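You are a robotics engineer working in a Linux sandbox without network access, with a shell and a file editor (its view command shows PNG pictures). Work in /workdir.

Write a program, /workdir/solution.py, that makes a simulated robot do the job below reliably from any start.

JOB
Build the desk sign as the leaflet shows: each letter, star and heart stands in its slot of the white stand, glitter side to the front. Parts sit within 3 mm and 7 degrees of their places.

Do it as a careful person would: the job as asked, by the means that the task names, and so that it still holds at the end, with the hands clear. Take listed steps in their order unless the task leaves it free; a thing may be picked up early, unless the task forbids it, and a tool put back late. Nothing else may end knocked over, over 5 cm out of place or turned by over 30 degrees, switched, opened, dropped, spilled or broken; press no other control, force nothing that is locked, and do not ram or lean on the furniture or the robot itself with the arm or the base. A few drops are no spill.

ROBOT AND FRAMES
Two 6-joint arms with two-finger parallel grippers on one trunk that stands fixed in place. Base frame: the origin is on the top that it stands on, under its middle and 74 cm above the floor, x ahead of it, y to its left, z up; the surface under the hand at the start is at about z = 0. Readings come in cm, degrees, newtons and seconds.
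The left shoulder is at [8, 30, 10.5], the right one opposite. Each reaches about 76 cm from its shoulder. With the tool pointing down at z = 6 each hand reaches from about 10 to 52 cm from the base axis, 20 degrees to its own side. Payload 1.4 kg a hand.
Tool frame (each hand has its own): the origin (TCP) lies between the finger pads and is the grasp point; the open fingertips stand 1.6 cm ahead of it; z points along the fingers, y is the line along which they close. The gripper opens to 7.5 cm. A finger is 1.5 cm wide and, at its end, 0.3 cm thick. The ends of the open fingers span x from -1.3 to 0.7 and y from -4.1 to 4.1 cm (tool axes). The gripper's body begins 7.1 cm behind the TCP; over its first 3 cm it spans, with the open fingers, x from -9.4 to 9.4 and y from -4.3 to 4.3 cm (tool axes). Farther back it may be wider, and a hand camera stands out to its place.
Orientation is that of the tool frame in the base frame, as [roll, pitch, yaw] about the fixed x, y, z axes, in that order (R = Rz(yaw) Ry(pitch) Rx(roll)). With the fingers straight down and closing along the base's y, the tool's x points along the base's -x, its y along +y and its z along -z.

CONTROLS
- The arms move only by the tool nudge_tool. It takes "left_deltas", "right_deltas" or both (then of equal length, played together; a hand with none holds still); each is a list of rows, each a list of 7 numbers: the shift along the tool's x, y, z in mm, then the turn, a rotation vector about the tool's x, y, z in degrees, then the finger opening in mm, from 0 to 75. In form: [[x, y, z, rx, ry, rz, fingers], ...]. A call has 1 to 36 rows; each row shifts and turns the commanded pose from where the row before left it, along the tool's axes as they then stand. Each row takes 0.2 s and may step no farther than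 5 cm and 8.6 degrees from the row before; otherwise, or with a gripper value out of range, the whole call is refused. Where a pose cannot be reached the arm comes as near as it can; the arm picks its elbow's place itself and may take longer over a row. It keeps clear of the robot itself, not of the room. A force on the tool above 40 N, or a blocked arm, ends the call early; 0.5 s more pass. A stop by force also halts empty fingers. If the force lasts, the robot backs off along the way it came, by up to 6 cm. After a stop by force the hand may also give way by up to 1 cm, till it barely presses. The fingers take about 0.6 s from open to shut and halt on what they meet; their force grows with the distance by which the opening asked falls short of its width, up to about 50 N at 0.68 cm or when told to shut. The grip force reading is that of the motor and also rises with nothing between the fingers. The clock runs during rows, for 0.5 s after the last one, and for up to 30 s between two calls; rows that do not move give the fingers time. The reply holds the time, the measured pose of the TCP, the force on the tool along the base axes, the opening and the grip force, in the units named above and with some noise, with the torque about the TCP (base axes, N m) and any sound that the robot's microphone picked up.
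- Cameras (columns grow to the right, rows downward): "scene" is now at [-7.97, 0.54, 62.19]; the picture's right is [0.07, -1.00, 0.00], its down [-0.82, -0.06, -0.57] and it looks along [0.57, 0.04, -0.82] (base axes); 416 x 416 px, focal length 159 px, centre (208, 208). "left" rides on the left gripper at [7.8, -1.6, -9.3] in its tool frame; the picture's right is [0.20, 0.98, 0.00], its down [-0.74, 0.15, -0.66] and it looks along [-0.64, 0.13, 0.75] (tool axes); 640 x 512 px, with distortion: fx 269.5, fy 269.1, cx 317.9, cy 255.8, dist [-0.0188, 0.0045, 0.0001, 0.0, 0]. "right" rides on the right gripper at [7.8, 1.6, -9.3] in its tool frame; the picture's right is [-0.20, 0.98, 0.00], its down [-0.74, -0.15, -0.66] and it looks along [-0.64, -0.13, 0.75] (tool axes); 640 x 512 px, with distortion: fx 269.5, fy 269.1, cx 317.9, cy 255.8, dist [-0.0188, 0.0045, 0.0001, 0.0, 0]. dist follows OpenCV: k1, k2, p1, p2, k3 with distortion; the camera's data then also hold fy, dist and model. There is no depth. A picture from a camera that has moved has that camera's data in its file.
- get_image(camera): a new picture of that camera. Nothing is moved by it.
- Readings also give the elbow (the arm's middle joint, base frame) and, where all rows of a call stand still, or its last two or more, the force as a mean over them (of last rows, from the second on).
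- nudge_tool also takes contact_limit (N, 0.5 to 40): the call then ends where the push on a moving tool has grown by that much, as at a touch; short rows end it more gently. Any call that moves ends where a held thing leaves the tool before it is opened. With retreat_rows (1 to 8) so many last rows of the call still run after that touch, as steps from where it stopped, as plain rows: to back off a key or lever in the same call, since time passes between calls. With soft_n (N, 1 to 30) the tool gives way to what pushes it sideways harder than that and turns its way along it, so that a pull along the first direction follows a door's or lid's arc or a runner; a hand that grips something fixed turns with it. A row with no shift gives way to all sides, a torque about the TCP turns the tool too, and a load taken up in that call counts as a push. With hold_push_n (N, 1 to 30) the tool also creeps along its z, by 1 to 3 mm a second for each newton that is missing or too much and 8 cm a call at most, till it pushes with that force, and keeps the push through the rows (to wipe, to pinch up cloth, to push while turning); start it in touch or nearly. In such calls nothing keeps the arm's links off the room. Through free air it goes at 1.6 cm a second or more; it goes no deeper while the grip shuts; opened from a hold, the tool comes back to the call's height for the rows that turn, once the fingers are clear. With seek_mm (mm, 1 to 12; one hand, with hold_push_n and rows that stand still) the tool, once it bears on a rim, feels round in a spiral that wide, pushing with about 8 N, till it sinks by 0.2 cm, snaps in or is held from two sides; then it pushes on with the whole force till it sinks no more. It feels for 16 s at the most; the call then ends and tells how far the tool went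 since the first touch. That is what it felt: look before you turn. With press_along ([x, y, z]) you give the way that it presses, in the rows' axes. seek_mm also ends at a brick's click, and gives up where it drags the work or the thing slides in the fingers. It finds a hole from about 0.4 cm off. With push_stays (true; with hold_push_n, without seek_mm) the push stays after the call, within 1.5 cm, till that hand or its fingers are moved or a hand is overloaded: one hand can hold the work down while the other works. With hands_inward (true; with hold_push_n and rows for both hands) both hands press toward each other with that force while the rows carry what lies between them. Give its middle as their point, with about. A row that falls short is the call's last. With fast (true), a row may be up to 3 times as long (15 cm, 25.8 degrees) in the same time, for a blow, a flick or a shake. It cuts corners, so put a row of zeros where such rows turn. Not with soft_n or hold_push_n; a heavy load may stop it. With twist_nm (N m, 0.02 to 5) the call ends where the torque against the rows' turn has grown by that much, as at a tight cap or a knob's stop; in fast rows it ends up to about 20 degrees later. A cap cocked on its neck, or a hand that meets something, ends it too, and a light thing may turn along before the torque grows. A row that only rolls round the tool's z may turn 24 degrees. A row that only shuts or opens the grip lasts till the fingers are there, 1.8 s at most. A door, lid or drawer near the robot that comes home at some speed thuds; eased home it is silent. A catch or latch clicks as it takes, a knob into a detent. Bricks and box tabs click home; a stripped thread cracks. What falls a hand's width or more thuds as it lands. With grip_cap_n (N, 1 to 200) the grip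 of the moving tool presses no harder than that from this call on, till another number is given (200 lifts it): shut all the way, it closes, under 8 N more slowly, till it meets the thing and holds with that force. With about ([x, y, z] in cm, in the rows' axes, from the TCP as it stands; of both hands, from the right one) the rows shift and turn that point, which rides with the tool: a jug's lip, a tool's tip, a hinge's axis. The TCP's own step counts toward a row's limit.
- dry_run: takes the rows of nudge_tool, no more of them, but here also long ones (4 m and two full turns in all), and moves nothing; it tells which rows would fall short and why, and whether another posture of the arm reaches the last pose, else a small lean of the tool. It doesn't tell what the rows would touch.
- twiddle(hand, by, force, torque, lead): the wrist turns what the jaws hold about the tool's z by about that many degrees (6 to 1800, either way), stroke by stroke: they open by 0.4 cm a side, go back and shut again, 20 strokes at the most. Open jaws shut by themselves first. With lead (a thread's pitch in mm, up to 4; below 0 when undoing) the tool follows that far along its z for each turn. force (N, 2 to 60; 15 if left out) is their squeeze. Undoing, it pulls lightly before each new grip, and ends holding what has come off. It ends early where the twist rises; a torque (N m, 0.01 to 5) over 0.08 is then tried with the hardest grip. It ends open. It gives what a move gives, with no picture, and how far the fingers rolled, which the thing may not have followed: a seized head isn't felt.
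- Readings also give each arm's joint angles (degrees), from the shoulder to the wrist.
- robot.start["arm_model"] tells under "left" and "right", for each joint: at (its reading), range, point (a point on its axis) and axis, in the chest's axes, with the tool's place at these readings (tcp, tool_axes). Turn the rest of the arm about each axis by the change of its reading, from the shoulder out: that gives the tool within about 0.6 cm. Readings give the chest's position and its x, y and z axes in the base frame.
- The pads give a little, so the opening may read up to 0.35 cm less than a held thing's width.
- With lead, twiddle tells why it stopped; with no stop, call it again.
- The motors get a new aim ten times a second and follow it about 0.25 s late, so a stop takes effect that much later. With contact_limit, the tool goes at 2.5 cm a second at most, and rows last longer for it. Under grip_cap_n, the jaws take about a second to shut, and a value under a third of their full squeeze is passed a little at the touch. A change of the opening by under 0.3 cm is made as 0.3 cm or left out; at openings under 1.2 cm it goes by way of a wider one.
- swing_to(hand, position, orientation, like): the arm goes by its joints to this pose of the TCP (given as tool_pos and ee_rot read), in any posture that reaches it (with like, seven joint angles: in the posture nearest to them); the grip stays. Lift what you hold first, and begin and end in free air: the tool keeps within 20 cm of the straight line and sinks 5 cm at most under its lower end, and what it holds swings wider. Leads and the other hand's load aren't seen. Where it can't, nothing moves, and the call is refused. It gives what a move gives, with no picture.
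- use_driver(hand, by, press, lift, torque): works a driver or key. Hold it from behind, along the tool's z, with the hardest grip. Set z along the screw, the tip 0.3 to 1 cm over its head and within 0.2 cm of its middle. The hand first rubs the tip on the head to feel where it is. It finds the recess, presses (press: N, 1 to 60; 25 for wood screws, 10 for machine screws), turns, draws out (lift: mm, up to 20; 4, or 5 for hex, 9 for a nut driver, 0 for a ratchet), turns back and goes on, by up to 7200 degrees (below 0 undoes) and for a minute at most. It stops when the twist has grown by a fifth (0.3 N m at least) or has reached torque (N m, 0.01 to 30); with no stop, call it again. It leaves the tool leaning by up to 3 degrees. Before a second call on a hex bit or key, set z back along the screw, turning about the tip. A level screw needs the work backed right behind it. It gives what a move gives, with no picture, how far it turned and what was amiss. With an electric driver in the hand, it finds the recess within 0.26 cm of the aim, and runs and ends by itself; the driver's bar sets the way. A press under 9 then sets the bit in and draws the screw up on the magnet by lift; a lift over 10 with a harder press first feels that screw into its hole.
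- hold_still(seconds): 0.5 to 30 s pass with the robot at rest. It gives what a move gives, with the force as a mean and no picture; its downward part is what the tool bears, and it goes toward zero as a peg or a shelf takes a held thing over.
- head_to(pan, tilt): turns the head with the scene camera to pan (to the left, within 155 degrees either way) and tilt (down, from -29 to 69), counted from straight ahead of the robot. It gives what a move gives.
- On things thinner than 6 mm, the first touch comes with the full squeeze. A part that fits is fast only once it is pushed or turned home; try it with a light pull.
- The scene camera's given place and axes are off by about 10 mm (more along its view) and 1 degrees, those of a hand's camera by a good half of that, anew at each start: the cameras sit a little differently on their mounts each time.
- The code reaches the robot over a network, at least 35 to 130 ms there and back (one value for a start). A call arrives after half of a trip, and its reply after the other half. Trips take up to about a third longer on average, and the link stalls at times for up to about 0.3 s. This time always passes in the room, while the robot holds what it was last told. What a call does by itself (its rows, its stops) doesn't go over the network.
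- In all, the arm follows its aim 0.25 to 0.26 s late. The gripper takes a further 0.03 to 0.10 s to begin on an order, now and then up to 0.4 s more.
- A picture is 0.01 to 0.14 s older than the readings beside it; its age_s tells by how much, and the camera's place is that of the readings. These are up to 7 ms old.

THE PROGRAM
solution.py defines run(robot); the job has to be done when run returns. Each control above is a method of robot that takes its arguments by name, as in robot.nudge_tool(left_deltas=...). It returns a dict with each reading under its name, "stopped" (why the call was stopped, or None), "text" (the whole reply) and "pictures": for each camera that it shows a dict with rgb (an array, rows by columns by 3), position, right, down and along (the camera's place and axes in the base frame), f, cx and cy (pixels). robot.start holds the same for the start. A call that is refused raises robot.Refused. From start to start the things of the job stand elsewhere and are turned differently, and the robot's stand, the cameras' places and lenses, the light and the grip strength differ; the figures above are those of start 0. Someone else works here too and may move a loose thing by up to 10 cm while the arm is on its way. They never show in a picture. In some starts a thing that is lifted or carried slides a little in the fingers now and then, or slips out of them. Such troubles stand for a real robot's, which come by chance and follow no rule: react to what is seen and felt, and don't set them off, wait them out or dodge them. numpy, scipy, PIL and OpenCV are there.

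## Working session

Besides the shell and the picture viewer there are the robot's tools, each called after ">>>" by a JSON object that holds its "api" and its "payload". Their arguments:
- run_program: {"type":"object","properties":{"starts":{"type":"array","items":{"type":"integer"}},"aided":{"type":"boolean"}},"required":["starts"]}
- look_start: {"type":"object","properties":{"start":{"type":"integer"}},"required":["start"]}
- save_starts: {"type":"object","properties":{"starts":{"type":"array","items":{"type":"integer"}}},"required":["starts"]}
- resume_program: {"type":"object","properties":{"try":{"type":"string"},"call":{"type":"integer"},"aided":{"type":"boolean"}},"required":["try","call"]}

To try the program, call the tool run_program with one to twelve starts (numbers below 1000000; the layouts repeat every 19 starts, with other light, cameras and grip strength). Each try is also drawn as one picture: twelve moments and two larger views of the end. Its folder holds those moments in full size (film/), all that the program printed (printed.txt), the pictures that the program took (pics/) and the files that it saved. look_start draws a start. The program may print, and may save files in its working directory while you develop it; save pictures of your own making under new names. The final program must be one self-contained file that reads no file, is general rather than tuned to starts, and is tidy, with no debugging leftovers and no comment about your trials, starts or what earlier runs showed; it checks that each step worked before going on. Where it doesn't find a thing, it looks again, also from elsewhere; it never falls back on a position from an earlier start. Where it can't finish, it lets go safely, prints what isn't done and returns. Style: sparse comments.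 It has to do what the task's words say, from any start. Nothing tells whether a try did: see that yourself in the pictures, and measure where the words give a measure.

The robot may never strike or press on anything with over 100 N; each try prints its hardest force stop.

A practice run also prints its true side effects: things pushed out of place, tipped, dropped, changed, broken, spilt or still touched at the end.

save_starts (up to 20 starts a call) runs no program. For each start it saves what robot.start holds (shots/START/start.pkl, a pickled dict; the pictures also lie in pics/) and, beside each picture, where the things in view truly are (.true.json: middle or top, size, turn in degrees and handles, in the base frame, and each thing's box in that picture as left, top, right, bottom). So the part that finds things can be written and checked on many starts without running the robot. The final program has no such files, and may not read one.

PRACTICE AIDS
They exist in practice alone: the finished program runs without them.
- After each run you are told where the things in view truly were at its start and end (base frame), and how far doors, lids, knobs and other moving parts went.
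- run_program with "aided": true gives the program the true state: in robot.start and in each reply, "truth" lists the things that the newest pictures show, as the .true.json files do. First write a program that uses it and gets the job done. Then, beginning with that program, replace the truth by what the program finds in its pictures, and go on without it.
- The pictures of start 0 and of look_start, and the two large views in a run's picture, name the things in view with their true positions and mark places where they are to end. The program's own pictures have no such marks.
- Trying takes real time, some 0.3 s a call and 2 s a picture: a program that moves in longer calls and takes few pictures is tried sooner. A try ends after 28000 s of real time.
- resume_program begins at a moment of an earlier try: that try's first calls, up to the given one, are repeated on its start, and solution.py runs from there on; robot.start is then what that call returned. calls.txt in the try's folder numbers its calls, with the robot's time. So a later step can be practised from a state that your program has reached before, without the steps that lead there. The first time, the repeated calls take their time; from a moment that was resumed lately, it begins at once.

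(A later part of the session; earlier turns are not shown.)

View /workdir/z.png

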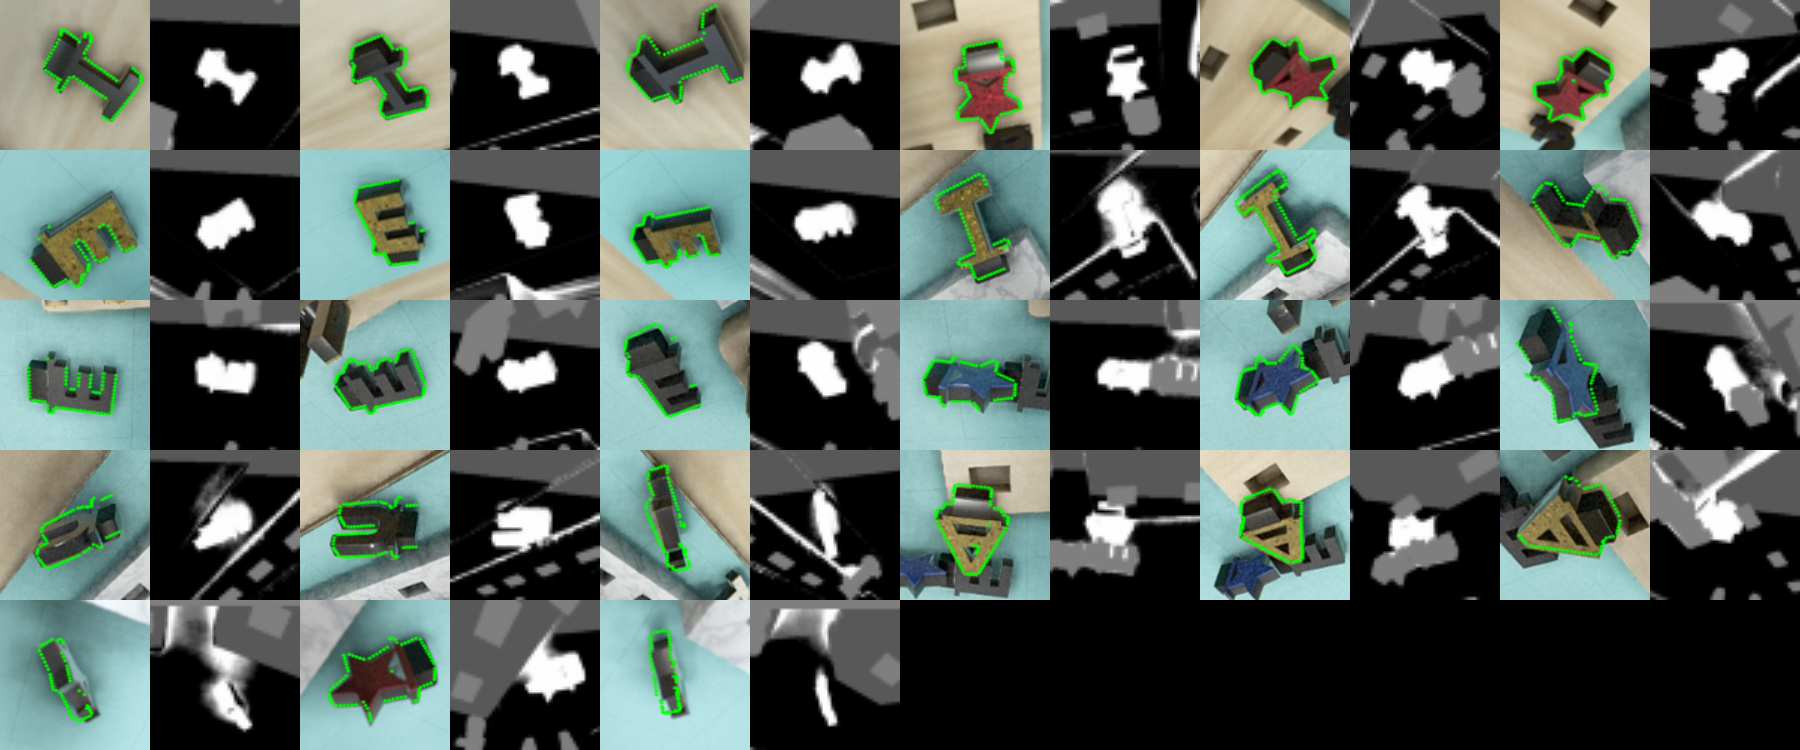

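```bash
cd /workdir && wc -l src/*.py && cat mk.sh && cat src/a_base.py src/b_shapes.py
```

```text
  154 src/a_base.py
  220 src/b_shapes.py
  295 src/c_vision.py
  209 src/d_filter.py
  118 src/e_hand.py
  277 src/f_world.py
  196 src/g_plan.py
  285 src/h_job.py
 1754 total
#!/bin/bash
cd /workdir; if [ "$1" = final ]; then cat src/[a-y]_*.py > solution.py; else cat src/[a-y]_*.py dev/hook.py $1 > solution.py; fi; python -m py_compile solution.py; rm -rf __pycache__
"""Builds the desk sign: moves each letter, star and heart from its holder into its slot.

Lengths are in cm and angles in radians, unless a name or a call says otherwise.
"""
import collections
import contextlib
import functools
import itertools

import cv2
import numpy as np
from scipy.optimize import linear_sum_assignment
from scipy.spatial.transform import Rotation

DEG = np.pi / 180
HANDS = ("left", "right")


# ---------------------------------------------------------------- poses

def turn(v):
    return cv2.Rodrigues(np.array(v, float))[0]


def turn_of(R):
    return Rotation.from_matrix(R[:3, :3]).as_rotvec()


def pose(p=(0, 0, 0), R=None):
    T = np.eye(4)
    T[:3, 3] = p
    if R is not None:
        T[:3, :3] = R
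    return T


def step(v):
    return pose(v[:3], turn(v[3:6]))


def step_of(T):
    return np.r_[T[:3, 3], turn_of(T)]


def planar(x, y, z, yaw):
    return pose((x, y, z), turn((0, 0, yaw)))


def yaw_of(T):
    return np.arctan2(T[1, 0], T[0, 0])


def inv(T):
    return pose(-T[:3, :3].T @ T[:3, 3], T[:3, :3].T)


def adjoint(T):
    A = np.zeros((6, 6))
    A[:3, :3] = A[3:, 3:] = T[:3, :3]
    A[:3, 3:] = np.cross(T[:3, 3], T[:3, :3].T).T
    return A


def apply(T, P):
    return np.asarray(P) @ T[:3, :3].T + T[:3, 3]


def unit(v):
    v = np.asarray(v, float)
    return v / (np.linalg.norm(v, axis=-1, keepdims=True) + 1e-12)


def frame(x, y, z, p):
    U, _, V = np.linalg.svd(np.array([x, y, z], float).T)
    return pose(p, U @ V)


def moved_spheres(T, S):
    return np.c_[apply(T, S[:, :3]), S[:, 3]]


def lifted(T, dz):
    return pose((0, 0, dz)) @ T


DOWN = np.diag([-1.0, 1, -1])


def tool_at(p, yaw=0.0, lean=0.0):
    """Fingers down; the camera looks toward yaw, and lean swings the fingertips that way."""
    return pose(p, turn((0, 0, yaw)) @ DOWN @ turn((0, -lean, 0)))


class Kinematics:
    """Joints: base yaw, shoulder, elbow, wrist pitch, wrist yaw, roll."""

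    def __init__(self, start, hand):
        model = start["arm_model"][hand]
        point = np.array(model["point"]) + start["chest position"]
        axis = unit(model["axis"])
        tool = frame(*model["tool_axes"], np.add(model["tcp"], start["chest position"]))
        self.base = np.r_[point[0, :2], point[1, 2]]
        self.offset = np.linalg.norm((point[1] - point[0])[:2])
        upper, fore = point[3] - point[1], point[4] - point[3]
        self.upper, self.fore = np.linalg.norm(upper), np.linalg.norm(fore)
        self.crank = model["at"][3] * DEG - np.arctan2(np.cross(upper, fore) @ axis[3], upper @ fore)
        wrist = point[6] + axis[6] * ((point[5] - point[6]) @ axis[6])
        self.link = np.linalg.norm(wrist - point[4])
        self.tip = -apply(inv(tool), wrist)
        span = np.array(model["range"])[[0, 1, 3, 4, 5, 6]]
        span[0] = np.abs(span[0]).min() * np.array([-1, 1])
        span[4] -= 90
        self.span = span * DEG

    def chain(self, q):
        """The tool's pose, and a point and the axis of each joint."""
        R = turn((0, 0, q[0]))
        across = R[:, 1]
        pitch = np.cumsum(q[1:4])
        out = [R @ (np.sin(a), 0, np.cos(a)) for a in (pitch[0], pitch[1] - self.crank, pitch[2])]
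        shoulder = self.base + R[:, 0] * self.offset
        elbow = shoulder + self.upper * out[0]
        knuckle = elbow + self.fore * out[1]
        wrist = knuckle + self.link * out[2]
        bent = R @ turn((0, pitch[2], 0)) @ turn((q[4], 0, 0))
        R = bent @ turn((0, 0, q[5]))
        return (pose(wrist + R @ self.tip, R), np.array([self.base, shoulder, elbow, knuckle, wrist, wrist]),
                np.array([(0, 0, 1), across, across, across, bent[:, 0], bent[:, 2]]))

    def forward(self, q):
        return self.chain(q)[0]

    def solve(self, T):
        """Joint angles for a tool pose, and how far they stay from their limits (below 0: out of reach)."""
        w = apply(T, -self.tip) - self.base
        yaw = np.arctan2(w[1], w[0])
        R = turn((0, 0, -yaw)) @ T[:3, :3]
        pitch = np.arctan2(R[0, 2], R[2, 2]) % (2 * np.pi)
        r = np.hypot(w[0], w[1]) - self.offset - self.link * np.sin(pitch)
        h = w[2] - self.link * np.cos(pitch)
        c = (r * r + h * h - self.upper ** 2 - self.fore ** 2) / (2 * self.upper * self.fore)
        bend = np.arccos(np.clip(c, -1, 1))
        shoulder = np.arctan2(r, h) - np.arctan2(self.fore * np.sin(bend), self.upper + self.fore * np.cos(bend))
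        elbow = bend + self.crank
        q = np.array([yaw, shoulder, elbow, pitch - shoulder - elbow,
                      -np.arcsin(np.clip(R[1, 2], -1, 1)), np.arctan2(R[1, 0], R[1, 1])])
        spare = min((q - self.span[:, 0]).min(), (self.span[:, 1] - q).min(), (bend - 20 * DEG) / 2,
                    (np.hypot(w[0], w[1]) - 6) / 20)
        return q, spare - max(0.0, c - 1)

    def reaches(self, q):
        """Whether the robot, given the tool's pose, would take this posture."""
        same, spare = self.solve(self.forward(q))
        return spare > 0 and np.allclose(same, q, atol=0.01)


# ---------------------------------------------------------------- shapes

# The parts are dark but glossy: seen at a slant their faces show SHEEN, nearly edge-on GLARE.
WALL, TABLE, MAT, WOOD, WOOD_SIDE, STONE, STONE_SIDE, GLARE, SHEEN, SLOT, SIDE, BACK, GOLD, RED, BLUE = range(15)
COLOURS = np.array([(190, 190, 190), (195, 168, 125), (120, 180, 178), (196, 172, 137), (108, 100, 74),
                    (178, 175, 178), (104, 108, 108), (165, 160, 150), (85, 85, 80), (54, 52, 52), (52, 50, 50),
                    (36, 31, 23), (60, 44, 13), (52, 15, 13), (23, 31, 62)], np.float32)
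UPRIGHT = pose(R=turn((90 * DEG, 0, 0)))


def area(loop):
    return np.sum(loop[:, 0] * np.roll(loop[:, 1], -1) - loop[:, 1] * np.roll(loop[:, 0], -1)) / 2


def box(x0, x1, y0, y1):
    return np.array([(x0, y0), (x1, y0), (x1, y1), (x0, y1)], float)


def arc(x, y, rx, ry, start, end, n):
    a = np.linspace(start, end, n) * DEG
    return np.c_[x + rx * np.cos(a), y + ry * np.sin(a)]


class Solid:
    """Flat faces to draw, and points along the edges to look for in pictures."""

    def __init__(self, glossy=False):
        self.faces, self.glossy = [], glossy
        self.edges = np.zeros((0, 5, 3))  # point, direction, normals of both faces, (outline only, 0, 0)

    def add_edge(self, a, b, n1, n2, gap, outline=False, trim=0.08):
        length = np.linalg.norm(b - a)
        n = max(1, round(length / gap))
        trim = min(trim, length / 4)
        along = trim + (np.arange(n) + 0.5) / n * (length - 2 * trim)
        d = (b - a) / length
        self.edges = np.concatenate([self.edges, [(a + t * d, d, n1, n2, (outline, 0, 0)) for t in along]])

    def add_prism(self, loops, lo, hi, T, caps, side, gap, top=None):
        up = T[:3, 2]
        rims = {lo: [], hi: []}
        for k, loop in enumerate(loops):
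            loop = np.array(loop, float)
            if (area(loop) > 0) != (k == 0):
                loop = loop[::-1]
            low, high = (apply(T, np.c_[loop, np.full(len(loop), z)]) for z in (lo, hi))
            rims[lo].append(low)
            rims[hi].append(high)
            normals = unit(np.cross(np.roll(low, -1, 0) - low, up))
            for i, n in enumerate(normals):
                j = (i + 1) % len(loop)
                self.faces.append(([np.array([low[i], low[j], high[j], high[i]])], n,
                                   top if top and n[2] > 0.9 else side))
                if gap:
                    self.add_edge(low[i], low[j], n, -up, gap)
                    self.add_edge(high[i], high[j], n, up, gap)
                    if np.cross(n, normals[j]) @ up > 0:
                        self.add_edge(low[j], high[j], n, normals[j], gap, outline=top is None)
        self.faces += [(rims[lo], -up, caps[0]), (rims[hi], up, caps[1])]
        return self

    def add_patch(self, loop, z, label, gap):
        rim, up = np.c_[loop, np.full(len(loop), z)], np.array([0, 0, 1.0])
        self.faces.append(([rim + 0.02 * up], up, label))
        for a, b in zip(rim, np.roll(rim, -1, 0)) if gap else ():
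            self.add_edge(a, b, up, up, gap, trim=0.15)
        return self


BOARD_TOP, BOARD_SIZE = 0.8, (82.0, 34.0)
STAND_SIZE, STEP_TOP = (32.0, 9.8, 6.2), 2.2
SLOT_SIZE, SLOT_DEPTH = (2.35, 1.34), 1.2
STAND_SLOTS = ([((i - 2.5) * 5.2, 2.42, STAND_SIZE[2]) for i in range(6)]
               + [((i - 1.5) * 5.2, -2.72, STEP_TOP) for i in range(4)])
HOLDER_SIZE = (19.0, 13.0, 1.7)
HOLDER_SLOTS = [(x, 4.5, HOLDER_SIZE[2]) for x in (-6.8, 0, 6.8)] + [(x, -4.5, HOLDER_SIZE[2]) for x in (-3.6, 3.6)]
THICKNESS = 1.2


def mirrored(half):
    half = np.array(half, float)
    return np.vstack([half, half[half[:, 0] > 0][::-1] * (-1, 1)])


# Parts are seen from the front, with the origin under the middle of the tab.
BAR = 1.6
TAB, FOOT = box(-1.1, 1.1, 0, SLOT_DEPTH), [(-1.8, BAR), (-1.8, SLOT_DEPTH), (1.8, SLOT_DEPTH), (1.8, BAR)]
OUTLINES = {
    "star": [mirrored([(1.33, BAR), (1.02, 3.11), (2.17, 4.12), (0.62, 4.3), (0, 5.72)]),
             mirrored([(1.05, BAR), (0, 2.4)])],
    "heart": [mirrored([(0.53, BAR), (1.09, 2.16), (1.61, 2.75), (1.96, 3.38), (2.11, 4.08), (1.96, 4.76),
                        (1.6, 5.15), (1.08, 5.32), (0.53, 5.14), (0.23, 4.88), (0, 4.47)])],
    "A": [mirrored([(2.25, BAR), (0.49, 5.52)]), mirrored([(0.55, 3.2), (0, 4.53)]),
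          mirrored([(1.22, BAR), (0.92, 2.45)])],
    "E": [[(1.36, BAR), (1.36, 2.39), (-0.46, 2.39), (-0.46, 3.2), (1.16, 3.2), (1.16, 3.96), (-0.46, 3.96),
           (-0.46, 4.74), (1.35, 4.74), (1.35, 5.53), (-1.38, 5.53), (-1.38, BAR)]],
    "O": [arc(0, 3.7, 2.14, 2.14, -70, 250, 19), arc(0, 3.69, 1.23, 1.27, 0, 337.5, 16)],
    "S": [[(0.95, BAR), (1.46, 2.05), (1.78, 2.63), (1.63, 3.21), (1.21, 3.67), (0.51, 3.98), (-0.19, 4.14),
           (-0.56, 4.32), (-0.65, 4.57), (-0.38, 4.8), (0.19, 4.87), (0.62, 4.76), (0.87, 4.43), (1.68, 4.71),
           (1.39, 5.2), (0.89, 5.53), (0.2, 5.65), (-0.53, 5.62), (-1.15, 5.28), (-1.48, 4.77), (-1.47, 4.19),
           (-1.16, 3.7), (-0.56, 3.46), (0.12, 3.3), (0.62, 3.1), (0.9, 2.76), (0.62, 2.46), (0.06, 2.37),
           (-0.5, 2.45), (-0.85, 2.7), (-0.93, 2.97), (-1.72, 2.87), (-1.63, 2.32), (-1.25, 1.89), (-0.88, BAR)]],
    "T": [mirrored([(0.44, BAR), (0.44, 4.69), (1.67, 4.69), (1.67, 5.52)])],
    "U": [mirrored([(0.8, BAR), (1.33, 2.09), (1.63, 2.82), (1.63, 5.51), (0.76, 5.51), (0.76, 2.99), (0.57, 2.56),
                    (0, 2.39)])],
    "V": [mirrored([(0.51, BAR), (1.96, 5.52), (1.03, 5.52), (0, 2.76)])],
}


def slot_rim(x, y):
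    return box(-1, 1, -1, 1) * SLOT_SIZE / 2 + (x, y)


def make_board():
    w, d = np.array(BOARD_SIZE) / 2
    solid = Solid().add_patch(box(-w - 25, w + 25, -d - 30, d + 8), -BOARD_TOP, TABLE, None)
    solid.add_prism([box(-w, w, -d, d)], -BOARD_TOP, 0, pose(), (MAT, MAT), WOOD_SIDE, 1.5)
    solid.edges = solid.edges[np.abs(solid.edges[:, 0, 2]) < 0.01]
    return solid


def make_stand():
    w, d, h = STAND_SIZE[0] / 2, STAND_SIZE[1] / 2, STAND_SIZE[2]
    profile = [(-d, 0), (d, 0), (d, h), (0, h), (0, STEP_TOP), (-d, STEP_TOP)]
    solid = Solid().add_prism([profile], -w, w, frame((0, 1, 0), (0, 0, 1), (1, 0, 0), (0, 0, 0)),
                              (STONE_SIDE, STONE_SIDE), STONE_SIDE, 0.7, top=STONE)
    solid.edges = solid.edges[solid.edges[:, 0, 2] > 0.01]
    for x, y, z in STAND_SLOTS:
        solid.add_patch(slot_rim(x, y), z, SLOT, 0.3)
    return solid


def make_holder(r=0.6):
    w, d = HOLDER_SIZE[0] / 2 - r, HOLDER_SIZE[1] / 2 - r
    corners = [(w, d), (-w, d), (-w, -d), (w, -d)]
    rim = np.vstack([arc(x, y, r, r, 90 * i, 90 * i + 90, 4) for i, (x, y) in enumerate(corners)])
    solid = Solid().add_prism([rim], 0, HOLDER_SIZE[2], pose(), (WOOD, WOOD), WOOD_SIDE, 0.5)
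    for x, y, z in HOLDER_SLOTS:
        solid.add_patch(slot_rim(x, y), z, SLOT, 0.3)
    return solid


def part_loops(name):
    outline, *holes = OUTLINES[name.split()[-1]]
    return [np.vstack([FOOT, outline]), *map(np.array, holes)]


def make_part(name, glitter):
    solid = Solid(glossy=True).add_prism([TAB], -0.59, 0.57, UPRIGHT, (SIDE, SIDE), SIDE, 0.25)
    return solid.add_prism(part_loops(name), -0.59, 0.57, UPRIGHT, (BACK, glitter), SIDE, 0.25)


def fill_part(name, gap):
    """Points all through a part."""
    def inside(loop, p):
        return cv2.pointPolygonTest(np.float32(loop), p, False) > 0
    outline, *holes = part_loops(name)
    grid = itertools.product(np.arange(-2.4, 2.41, gap), np.arange(gap / 2, 6, gap))
    flat = [p for p in grid if inside(TAB, p) or (inside(outline, p) and not any(inside(hole, p) for hole in holes))]
    return np.array([(x, y, z) for x, z in flat for y in np.linspace(-0.48, 0.48, 6)])


class Gripper:
    """The shape of a hand in its tool frame. The two hands are mirror images."""

    TIP = [(0.78, 0.27, 1.68), (0.71, 0.01, 1.65), (-0.49, -0.02, 1.55), (-3.62, 0.12, -2.13)]
    NEAR = [(0.76, 2.55, -6.01), (0.82, 2.51, -5.32), (0.78, 0.76, -1.09)]
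    FAR = [(0.69, 2.44, -6.79), (0.82, 2.3, -4.79), (0.82, 0.73, -1.11)]
    PLATE = [(0.8, -3.01, -6.27), (0.89, -1.8, -6.3)]

    def __init__(self, hand):
        self.side = 1 if hand == "right" else -1

    def finger(self, points, width, sign):
        return (np.array(points, float) + (0, width / 2, 0)) * (1, sign * self.side, 1)

    def outline(self, width):
        """Edges of the wide-open fingers as the hand's own camera sees them."""
        P, D = [], []
        for sign, line in ((1, self.NEAR + self.TIP[:2]), (1, self.TIP[2:]), (-1, self.FAR + self.TIP), (-1, self.PLATE)):
            line = self.finger(line, width, sign)
            for a, b in zip(line, line[1:]):
                n = int(np.clip(np.linalg.norm(b - a) / 0.25, 2, 14))
                for t in np.linspace(0.15, 0.85, n) if n > 2 else (0.4, 0.6):
                    P.append(a + t * (b - a))
                    D.append(unit(b - a) * sign * self.side)
        return np.array(P), np.array(D), np.tile([1.0, 0, 0], (len(P), 1))

    def pieces(self, width):
        """Convex pieces that hold the whole hand."""
        def slab(*levels):
            return [(x, y, z) for z, back, thick in levels for x in (0.8, back) for y in (0, thick)]
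        finger = [slab((1.7, -0.55, 0.3), (-1, -2.7, 0.8)), slab((-1, -2.7, 0.8), (-4.7, -6, 2.45)),
                  slab((-4.7, -6, 2.45), (-6.2, -9.4, 2.6), (-7.3, -9.4, 2.6))]
        plate = [(x, y, z) for x in (0.8, -2) for y in (0, -3.7) for z in (-6.1, -7.4)]
        body = [(x, y, z) for x in (0.7, -9.4) for y in (-4.3, 4.3) for z in (-7, -10)]
        motor = [(x - 4.4, y, z) for x, y in arc(0, 0, 3.2, 3.2, 0, 315, 8) for z in (-10, -20)]
        return ([self.finger(p, width, s) for p in finger for s in (1, -1)]
                + [self.finger(plate, width, -1), np.array(body), np.array(motor)])

    def boom(self):
        return corners((5, 1.6 * self.side, -11), (5, 2.8, 4))

    @functools.cache
    def spheres(self, width):
        """Spheres (x, y, z, radius) that cover the hand; those of the fingers are mere points."""
        depth, back, thick = (-1.7, 1, 4.7, 6.2, 7.3), (-0.55, -2.7, -6, -9.4, -9.4), (0.3, 0.8, 2.45, 2.6, 2.6)
        S = [(x, y, -8.5, 1.5) for x in np.linspace(-8.2, -0.4, 5) for y in np.linspace(-3.1, 3.1, 4)]
        S += [(-4.4, 0, z, 3.5) for z in (-12, -15, -18)] + [(7.8, 1.6 * self.side, -9.3, 2), (4, self.side, -11, 2)]
        for d in np.linspace(depth[0], depth[-1], 12):
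            edge, t = np.interp(d, depth, back), np.interp(d, depth, thick)
            S += [(x, s * (width / 2 + y), -d, 0) for x in np.linspace(edge, 0.8, int((0.8 - edge) / 1.2) + 2)
                  for y in (0, t) for s in (1, -1)]
        return np.array(S)


def corners(centre, half):
    return centre + np.array(list(itertools.product((-1, 1), repeat=3))) * half
```

```bash
cd /workdir && cat src/c_vision.py src/d_filter.py
```

```text
# ---------------------------------------------------------------- pictures

TONES = np.array([[0.3, 1.2, 0], [0.5, -1.2, 1.2], [0.2, 0, -1.2]], np.float32)  # brightness, two hues
GLARE_SLANT, SHEEN_SLANT = 0.19, 0.3


def contrasts():
    """The step in tones across an edge between two labels; zero where it can't be relied on."""
    tones = COLOURS @ TONES
    tones[BACK:] = tones[SIDE] + (tones[BACK:] - tones[SIDE]) * (0, 0.7, 0.7)
    table = (tones[:, None] - tones[None]) / (15 + (tones[:, None, :1] + tones[None, :, :1]) / 2)
    table[GLARE, :SLOT] = table[:SLOT, GLARE] = table[SHEEN] = table[:, SHEEN] = table[SLOT:, SLOT:] = 0
    return table


CONTRAST = contrasts()


class View:
    """A picture, freed of distortion, with the pose of its camera."""

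    def __init__(self, picture):
        rgb = np.asarray(picture["rgb"], np.float32)
        self.size = rgb.shape[1::-1]
        self.f = picture["f"]
        self.coarseness = 1 if "dist" in picture else np.repeat((15, 6), 3)
        self.centre = np.array([picture["cx"], picture["cy"]]) - 0.5
        if "dist" in picture:
            K = np.array([[self.f, 0, self.centre[0]], [0, picture["fy"], self.centre[1]], [0, 0, 1]])
            square = K.copy()
            square[1, 1] = self.f
            maps = cv2.initUndistortRectifyMap(K, np.array(picture["dist"], float), None, square, self.size, cv2.CV_32FC1)
            rgb = np.clip(cv2.remap(rgb, *maps, cv2.INTER_CUBIC, borderMode=cv2.BORDER_REPLICATE), 0, 255)
        self.rgb = rgb
        self.tones = rgb @ TONES
        self.read = frame(picture["right"], picture["down"], picture["along"], picture["position"])
        self.T = self.read
        self.hues = self.tones[..., 1:] / (15 + self.tones[..., :1])
        self.blocked = np.zeros(rgb.shape[:2], np.uint8)

    def pixels(self, P):
        return P[..., :2] / np.maximum(P[..., 2:], 1e-3) * self.f + self.centre

    def inside(self, u, border=3):
        return ((u > border) & (u < np.array(self.size) - 1 - border)).all(-1)

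    def free(self, u):
        return self.inside(u) & (pick(self.blocked, u) == 0)

    def draw(self, bodies):
        """Labels, inverse depths and body numbers of (solid, pose in the camera) pairs."""
        w, h = self.size
        labels, owner = np.zeros((h, w), np.uint8), np.full((h, w), -1, np.int8)
        nearness = np.zeros((h, w), np.float32)
        xs, ys = (((np.arange(n) - c) / self.f).astype(np.float32) for n, c in zip(self.size, self.centre))
        for number, (solid, T) in enumerate(bodies):
            for loops, normal, label in solid.faces:
                n = T[:3, :3] @ normal
                offset = n @ apply(T, loops[0][0])
                if offset > -1e-3:
                    continue
                if solid.glossy:
                    slant = -offset / np.linalg.norm(apply(T, loops[0][0]))
                    label = GLARE if slant < GLARE_SLANT else SHEEN if slant < SHEEN_SLANT else label
                rims = [self.pixels(P) for P in (ahead(apply(T, loop)) for loop in loops) if len(P)]
                if not rims:
                    continue
                x0, y0 = np.maximum(np.floor(rims[0].min(0)), 0).astype(int)
                x1, y1 = np.minimum(np.ceil(rims[0].max(0)) + 1, self.size).astype(int)
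                if x0 >= x1 or y0 >= y1:
                    continue
                mask = np.zeros((y1 - y0, x1 - x0), np.uint8)
                cv2.fillPoly(mask, [np.round((u - (x0, y0)) * 16).astype(np.int32) for u in rims], 1, shift=4)
                a, b, c = (n / offset).astype(np.float32)
                near = np.minimum(a * xs[None, x0:x1] + (b * ys[y0:y1, None] + c),
                                  np.float32(1 / max(apply(T, loops[0])[:, 2].min(), 0.5)))
                won = (mask > 0) & (near > nearness[y0:y1, x0:x1])
                for target, value in ((nearness, near), (labels, label), (owner, number)):
                    np.copyto(target[y0:y1, x0:x1], value, where=won)
        return labels, nearness, owner

    def normals(self, P, D):
        t = unit(self.pixels(P + 0.01 * D) - self.pixels(P))
        return np.stack([-t[..., 1], t[..., 0]], -1)

    def edges(self, bodies, border=3):
        """For each body, its edge points that should show: point, direction and expected contrast."""
        labels, nearness, _ = self.draw(bodies)
        farthest = 1 / np.maximum(cv2.erode(nearness, np.ones((3, 3), np.uint8)), 1e-4)
        found = []
        for solid, T in bodies:
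            E = solid.edges
            P, D = apply(T, E[:, 0]), E[:, 1] @ T[:3, :3].T
            less, more = np.sort([-np.sum(E[:, k] @ T[:3, :3].T * unit(P), 1) for k in (2, 3)], 0)
            shows = (more > SHEEN_SLANT) & (less < GLARE_SLANT) if solid.glossy else (more > 0) & (less * E[:, 4, 0] <= 0)
            u, n = self.pixels(P), self.normals(P, D)
            sides = [pick(labels, u + s * n) for s in (1.6, -1.6, 2.8, -2.8)]
            contrast, wider = CONTRAST[sides[0], sides[1]], CONTRAST[sides[2], sides[3]]
            size = np.linalg.norm(contrast, axis=1)
            keep = (shows & (P[:, 2] > 1) & self.inside(u, border) & (P[:, 2] < pick(farthest, u) + 0.15)
                    & (size > 0.3) & (np.linalg.norm(wider - contrast, axis=1) < 0.4 * size) & (pick(self.blocked, u) == 0))
            found.append((E[keep, 0], E[keep, 1], contrast[keep]))
        return found

    def match(self, P, D, contrast, reach):
        """Looks across each edge point for the expected contrast: where it lies, and how clear it is."""
        u, n = self.pixels(P), self.normals(P, D)
        s = np.arange(-2 * reach - 3, 2 * reach + 4) / 2
        line = u[:, None] + s[:, None] * n[:, None]
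        along = n[:, None, ::-1] * (1, -1)
        tones = sum(sample(self.tones, line + k * along) for k in (-1, 0, 1)) / 3
        change = (tones[:, 4:] - tones[:, :-4]) / (15 + tones[:, :, 0].mean(1))[:, None, None]
        size = np.linalg.norm(contrast, axis=1)
        gain = np.einsum("nsk,nk->ns", change, unit(contrast))
        s = s[2:-2]
        peak = (gain[:, 1:-1] >= gain[:, 2:]) & (gain[:, 1:-1] > gain[:, :-2]) & self.free(line[:, 3:-3])
        peak &= gain[:, 1:-1] > 0.55 * np.linalg.norm(change[:, 1:-1], axis=2)
        merit = np.minimum(gain[:, 1:-1] / size[:, None], 0.8) * peak
        best = (merit * np.exp(-0.5 * (s[1:-1] / reach) ** 2)).argmax(1)
        rows = np.arange(len(u))
        a, b, c = (gain[rows, best + k] for k in range(3))
        shift = s[best + 1] + np.clip(0.25 * (a - c) / np.minimum(a - 2 * b + c, -1e-6), -0.25, 0.25)
        clear = np.clip((merit[rows, best] - 0.12) / 0.3, 0, 1) * np.minimum(size / 0.7, 1)
        return u + shift[:, None] * n, n, clear * self.free(u)

    def agreement(self, edges, poses, width):
        """How well the picture's contrast, taken that wide, bears out the edges at each of many poses."""
        P, D, contrast = edges
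        P, D = np.einsum("hij,nj->hni", poses[:, :3, :3], P) + poses[:, None, :3, 3], np.einsum("hij,nj->hni", poses[:, :3, :3], D)
        u, n = self.pixels(P), self.normals(P, D)
        soft = cv2.GaussianBlur(self.tones, (0, 0), width / 2.5)
        a, b = sample(soft, u + width * n), sample(soft, u - width * n)
        gain = np.sum((a - b) / (15 + (a[..., :1] + b[..., :1]) / 2) * contrast, -1) / np.sum(contrast ** 2, -1)
        seen = self.free(u + width * n) & self.free(u - width * n)
        return np.where(seen, np.clip(gain, -0.4, 0.8), 0.25).mean(1)


def ahead(P, near=0.5):
    """The piece of a polygon that lies before the camera."""
    if P[:, 2].min() > near:
        return P
    kept = []
    for a, b in zip(P, np.roll(P, -1, 0)):
        if a[2] > near:
            kept.append(a)
        if (a[2] > near) != (b[2] > near):
            kept.append(a + (b - a) * (near - a[2]) / (b[2] - a[2]))
    return np.array(kept)


def pick(image, u):
    x, y = (np.clip(u[..., k] + 0.5, 0, image.shape[1 - k] - 1).astype(int) for k in (0, 1))
    return image[y, x]


def sample(image, u):
    u = np.clip(u, -10, 5000).astype(np.float32)
    return cv2.remap(image, u[..., 0], u[..., 1], cv2.INTER_LINEAR, borderMode=cv2.BORDER_REPLICATE)


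def steps(v):
    T = np.tile(np.eye(4), (len(v), 1, 1))
    T[:, :3, :3], T[:, :3, 3] = Rotation.from_rotvec(v[:, 3:]).as_matrix(), v[:, :3]
    return T


def search(view, edges, T, spread, widths, count=900):
    """A wide search for a body's pose in the camera; spread is the covariance of a step in its own frame."""
    rng = np.random.default_rng(0)
    chosen = rng.permutation(len(edges[0]))[:260]
    edges = [e[chosen] for e in edges]
    stiffness = np.linalg.inv(spread + 1e-10 * np.eye(6))
    mean, cov = np.zeros(6), spread
    for width in widths:
        v = rng.multivariate_normal(mean, cov, count, method="eigh")
        v[0] = mean
        score = view.agreement(edges, T @ steps(v), width) - 0.003 * np.sum(v @ stiffness * v, 1)
        best = v[np.argsort(-score)[:count // 30]]
        mean, cov = best[:count // 90].mean(0), 1.5 * np.cov(best.T) + 0.002 * spread
    T = T @ step(mean)
    return T, view.agreement(edges, T[None], widths[-1])[0]


def block(view, pieces, margin):
    """Marks the pixels that convex pieces, given in the camera's frame, may cover."""
    mask = np.zeros_like(view.blocked)
    for P in pieces:
        front, back = P[P[:, 2] > 0.5], P[P[:, 2] <= 0.5]
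        cuts = [a + (b - a) * (a[2] - 0.5) / (a[2] - b[2]) for a in front for b in back]
        if len(front):
            u = view.pixels(np.vstack([front, *cuts]))
            cv2.fillConvexPoly(mask, cv2.convexHull(np.round(u).astype(np.int32)), 1)
    view.blocked |= cv2.dilate(mask, cv2.getStructuringElement(cv2.MORPH_ELLIPSE, (2 * margin + 1,) * 2))


def materials(view):
    """How much each pixel looks like the mat, the holders' wood and the stand's stone."""
    bright = (view.tones[..., 0] > 70) & (view.blocked == 0)
    mat = bright & (view.hues[..., 0] < min(-0.15, np.percentile(view.hues[bright, 0], 1) + 0.12))
    hues = view.hues - (np.median(view.hues[mat], 0) - (-0.32, 0.01) if mat.sum() > 200 else 0)
    distance = np.linalg.norm(hues[:, :, None] - np.float32([(-0.32, 0.01), (0.12, 0.19), (0, 0)]), axis=3)
    maps = ((distance == distance.min(2, keepdims=True)) & bright[..., None]).astype(np.float32)
    maps[view.blocked > 0] = 0.4
    return {MAT: maps[..., 0], WOOD: maps[..., 1], STONE: maps[..., 2]}


GROUND = np.stack(np.meshgrid(np.arange(-10, 90, 0.75), np.arange(-80, 90, 0.75), indexing="ij"), -1)


def from_above(view, image, z):
    P = apply(inv(view.T), np.dstack([GROUND, np.full(GROUND.shape[:2], z)]))
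    u = view.pixels(P)
    return np.where(view.inside(u) & (P[..., 2] > 1), sample(image, u), 0.4).astype(np.float32)


def best_rectangle(inside, around, size, allowed):
    """The place and turn at which a rectangle best covers one map and is framed by another."""
    reach = int(np.hypot(*size) / 1.5) + 5
    grid = np.stack(np.meshgrid(*[np.arange(-reach, reach + 1) * 0.75] * 2, indexing="ij"), -1)
    best = (-np.inf, None)
    for yaw in np.arange(-180, 0, 3) * DEG:
        out = (np.abs(grid @ turn((0, 0, yaw))[:2, :2]) - np.divide(size, 2)).max(2)
        core, ring = np.clip(0.5 - out, 0, 1), np.clip(1.5 - np.abs(out - 1.5), 0, 1)
        score = sum(cv2.filter2D(m, -1, np.float32(k / k.sum())) for m, k in ((inside, core), (around, ring)))
        at = np.unravel_index(np.where(allowed, score, -1).argmax(), score.shape)
        if score[at] > best[0]:
            best = score[at], planar(*GROUND[at], BOARD_TOP, yaw)
    return best[1]


def oddness(view, labels):
    """From 1, where something unforeseen shows, to -1 for bare background; 0 where that can't be told."""
    unclear = (view.blocked > 0) | (cv2.dilate(np.uint8(labels >= GLARE), np.ones((3, 3))) > 0)
    odd = np.full(labels.shape, np.inf, np.float32)
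    for label in range(GLARE):
        own = (labels == label) & ~unclear
        if own.any():
            light = np.percentile(view.tones[own, 0], 20 if label in (WOOD_SIDE, STONE_SIDE) else 50)
            darker = np.maximum(1 - view.tones[..., 0] / (light + 1), 0)
            tinted = np.linalg.norm(view.hues - np.median(view.hues[own], 0), axis=2)
            np.minimum(odd, np.hypot(darker / 0.5, tinted / 0.3), out=odd, where=cv2.dilate(np.uint8(own), np.ones((5, 5))) > 0)
    return np.where(unclear, 0, np.clip(4 * (odd - 1), -1, 1)).astype(np.float32)


class Cutout:
    """A picture's oddness on a coarse grid about a place."""

    CELL, SIZE = 0.3, 50

    def __init__(self, view, odd, nearness, place):
        self.view, self.back = view, inv(view.T)
        P = apply(self.back, place)
        self.scale = P[2] / self.CELL
        self.corner = P[:2] / P[2] * self.scale - self.SIZE / 2
        grid = np.stack(np.meshgrid(*[np.arange(self.SIZE) + 0.5] * 2), -1)
        u = (self.corner + grid) / self.scale * view.f + view.centre
        hidden = (nearness * (P[2] - 2.5) > 1) & (odd < 0)
        soft = cv2.GaussianBlur(np.where(hidden, 0.3 * odd, odd), (0, 0), 0.3 * view.f / self.scale)
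        self.cells = (sample(soft, u) * view.inside(u)).ravel()

    def index(self, points, poses):
        T = np.float32(self.back @ poses)
        P = T[:, :3, :3] @ np.float32(points.T) + T[:, :3, 3:]
        x, y = (np.clip(P[:, k] / P[:, 2] * np.float32(self.scale) - np.float32(self.corner[k]), 0, self.SIZE - 1)
                for k in (0, 1))
        return y.astype(int) * self.SIZE + x.astype(int)

    def covered(self, points, poses):
        """For each pose, the cells that the points cover."""
        shown = np.zeros((len(poses), self.SIZE ** 2), np.float32)
        shown[np.arange(len(poses))[:, None], self.index(points, poses)] = 1
        return shown


def trace(cutouts, points, poses, at, sigma, brood=30):
    """Breeds from many poses the one in which the points cover the most oddness; steps are taken in the frame at."""
    def score(T):
        return np.concatenate([sum(c.covered(points, some) @ c.cells for c in cutouts)
                               for some in np.array_split(T, len(T) // 200 + 1)])
    rng, scores = np.random.default_rng(0), score(poses)
    for kept, scale in zip((48, 40, 32, 24, 16, 12, 8, 6, 4, 4, 3, 3), np.geomspace(1, 0.12, 12)):
        v = rng.normal(size=(kept * brood, 6)) * sigma * scale
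        v[::brood] = 0
        trials = np.repeat(poses[np.argsort(-scores)[:kept]], brood, 0) @ at @ steps(v) @ inv(at)
        table = score(trials).reshape(kept, brood)
        poses, scores = trials[np.arange(kept) * brood + table.argmax(1)], table.max(1)
    return poses[scores.argmax()]


def purity(cutouts, points, T):
    """The mean oddness under the points, where it can be told."""
    under = np.concatenate([c.cells[c.covered(points, T[None])[0] > 0] for c in cutouts])
    return under.sum() / (np.abs(under).sum() + 5)


# ---------------------------------------------------------------- uncertain poses

def spread(shift, angle):
    """Standard deviations of a pose, from cm and degrees, each one number or three."""
    return np.r_[np.ones(3) * shift, np.ones(3) * angle * DEG]


class Link:
    """An uncertain pose on a parent link (None: the base frame)."""

    def __init__(self, model, parent, T, sigma):
        self.model, self.parent, self.T = model, parent, T
        self.index = model.add(self, sigma)

    def pose(self):
        return self.T if self.parent is None else self.parent.pose() @ self.T

    def moved(self, T, v):
        return T @ step(v)

    def twists(self):
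        """The twist in the base frame that each of the model's unknowns gives this link."""
        J = np.zeros((6, len(self.model.cov))) if self.parent is None else self.parent.twists()
        J[:, self.index] += adjoint(self.pose())
        return J

    def sigma(self):
        return np.sqrt(np.diag(self.model.cov)[self.index])

    def doubt(self, sigma, about=(0, 0, 0)):
        A = adjoint(pose(about)) * sigma
        self.model.cov[self.index, self.index] += A @ A.T

    def place(self, parent, T, sigma):
        self.parent, self.T = parent, T
        self.model.cov[self.index] = self.model.cov[:, self.index] = 0
        self.doubt(sigma)

    def hand_to(self, parent):
        A = np.eye(len(self.model.cov))
        self.T, A[self.index] = self.model.between(parent, self)
        self.parent, self.model.cov = parent, A @ self.model.cov @ A.T

    def expect(self, T, sigma):
        """Takes in that the pose on the parent is about T."""
        model, H = self.model, np.diag(sigma ** -2)
        term = np.eye(len(model.cov))[self.index], H, H @ step_of(inv(self.T) @ T)
        model.cov = model.solve(model.save(), np.zeros(len(model.cov)), [term])[1]


class Offsets(Link):
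    def moved(self, T, v):
        return T + v


class Joints(Offsets):
    """An arm whose true angles differ from the read ones by a steady part and by play."""

    STEADY = np.array([1.5, 0.8, 1.0, 2.5, 2.5, 2.2]) * DEG
    PLAY = np.array([0.17, 0.08, 0.12, 0.2, 0.25, 0.2]) * DEG

    def __init__(self, model, kinematics, read):
        foot = Link(model, None, pose(kinematics.base), spread((1.3, 0.5, 0.5), (0.4, 0.8, 0)))
        super().__init__(model, foot, np.zeros(6), self.PLAY)
        self.steady = Offsets(model, None, np.zeros(6), self.STEADY)
        self.kinematics, self.read = kinematics, read

    def offsets(self):
        return self.T + self.steady.T

    def mount(self):
        return self.parent.T @ pose(-self.kinematics.base)

    def pose(self):
        return self.mount() @ self.kinematics.forward(self.read + self.offsets())

    def twists(self):
        _, points, axes = self.kinematics.chain(self.read + self.offsets())
        J = self.parent.twists()
        J[:, self.index] = J[:, self.steady.index] = adjoint(self.mount()) @ np.vstack([np.cross(points, axes).T, axes.T])
        return J

    def fade(self, travel):
        keep = np.exp(-(travel + 0.1 * travel.max()) / (12 * DEG))
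        self.T = self.T * keep
        self.model.cov[self.index] *= keep[:, None]
        self.model.cov[:, self.index] *= keep
        self.doubt(self.PLAY * np.sqrt(1 - keep ** 2))


class Model:
    """A Kalman filter over all links, fed with the edges of their solids in pictures."""

    PIXEL = 0.6
    FLOOR = spread(0.015, 0.08)

    def __init__(self):
        self.links, self.cov = [], np.zeros((0, 0))

    def add(self, link, sigma):
        self.links.append(link)
        self.cov = np.pad(self.cov, (0, 6))
        self.cov[-6:, -6:] = np.diag(sigma ** 2)
        return slice(len(self.cov) - 6, len(self.cov))

    def save(self):
        return [link.T for link in self.links], self.cov.copy()

    def restore(self, saved, change=None):
        for link, T in zip(self.links, saved[0]):
            link.T = T if change is None else link.moved(T, change[link.index])
        self.cov = saved[1].copy()

    def between(self, camera, body):
        """A body's pose in the camera, and its steps in its own frame for each unknown."""
        T = body.pose()
        return inv(camera.pose()) @ T, adjoint(inv(T)) @ (body.twists() - camera.twists())

    def uncertainty(self, camera, body):
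        J = self.between(camera, body)[1]
        return J @ self.cov @ J.T

    def solve(self, prior, change, terms, floor=FLOOR):
        """One Gauss-Newton step; each term is a body's Jacobian, information and pull, trusted down to floor."""
        A, b = np.zeros_like(prior[1]), np.zeros(len(change))
        for J, H, g in terms:
            ease = np.linalg.inv(np.eye(6) + H * floor ** 2)
            A += J.T @ ease @ H @ J
            b += J.T @ ease @ g
        cov = np.linalg.solve(np.eye(len(b)) + prior[1] @ A, prior[1])
        change = cov @ (b + A @ change)
        self.restore(prior, change)
        return change, (cov + cov.T) / 2

    def lock(self, view, camera, groups):
        """Searches in turn for each rigid group of edges that may lie far off. Gives a first guess for fit."""
        prior = self.save()
        change, cov, found = np.zeros(len(self.cov)), self.cov, []
        for body, edges in groups.items():
            T, J = self.between(camera, body)
            rows = slopes(view, T, edges[0], view.normals(apply(T, edges[0]), edges[1] @ T[:3, :3].T))
            doubt = J @ cov @ J.T
            blur = np.sqrt(np.mean(np.sum(rows @ doubt * rows, 1)))
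            if blur < 2.2:
                continue
            widths = [w for w in (20, 14, 10, 7, 5, 3.5, 2.5, 2) if w < 1.3 * blur]
            best, score = search(view, edges, T, 1.5 * doubt, widths)
            if score > 0.3:
                found.append((body, best, rows.T @ rows * 15 / len(rows)))
                for _ in range(3):
                    terms = []
                    for other, wanted, H in found:
                        T, J = self.between(camera, other)
                        terms.append((J, H, H @ step_of(inv(T) @ wanted)))
                    change, cov = self.solve(prior, change, terms)
        self.restore(prior)
        return change

    def fit(self, view, camera, find_edges, change, reaches=(5, 3, 2)):
        """Takes in a picture. Gives for each body how many edge points were due and what share was found."""
        prior = self.save()
        self.restore(prior, change)
        for reach in reaches:
            edges = find_edges()
            matches = self.match(view, camera, edges, reach)
            for _ in range(3):
                terms = []
                for body, (u, n, clear) in matches.items():
                    T, J = self.between(camera, body)
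                    miss = np.sum((u - view.pixels(apply(T, edges[body][0]))) * n, 1)
                    rows = slopes(view, T, edges[body][0], n)
                    weight = clear / (1 + (miss / (0.4 * reach)) ** 2) ** 2 / self.PIXEL ** 2
                    terms.append((J, rows.T @ (rows * weight[:, None]), rows.T @ (weight * miss)))
                change, cov = self.solve(prior, change, terms, self.FLOOR * view.coarseness)
        self.cov = cov
        return self.support(view, camera, edges)

    def match(self, view, camera, edges, reach):
        found, back = {}, inv(camera.pose())
        for body, (P, D, contrast) in edges.items():
            T = back @ body.pose()
            found[body] = view.match(apply(T, P), D @ T[:3, :3].T, contrast, reach)
        return found

    def support(self, view, camera, edges):
        shares = {}
        for body, (P, D, contrast) in edges.items():
            T = inv(camera.pose()) @ body.pose()
            Q = apply(T, P)
            slack = np.clip(0.085 * view.f / Q[:, 2].mean(), 1.2, 2.2)
            u, n, clear = view.match(Q, D @ T[:3, :3].T, contrast, round(slack + 0.8))
            weight = view.free(view.pixels(Q)) * np.minimum(np.linalg.norm(contrast, axis=1), 1) ** 2
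            hit = (np.abs(np.sum((u - view.pixels(Q)) * n, 1)) < slack) & (clear > 0.1)
            way = np.abs(D).argmax(1)
            ways = [w @ hit / w.sum() + 0.2 for w in (weight * (way == k) for k in range(3)) if w.sum() > 15]
            shares[body] = Support(weight.sum(), min([weight @ hit / max(weight.sum(), 1e-6), *ways]))
        return shares


Support = collections.namedtuple("Support", "due share")


def slopes(view, T, P, n):
    """How far a body's points move along image directions n for each step of its pose."""
    Q = apply(T, P)
    g = np.c_[n, -np.sum(n * Q[:, :2], 1) / Q[:, 2]] * view.f / Q[:, 2:] @ T[:3, :3]
    return np.c_[g, np.cross(P, g)]
```

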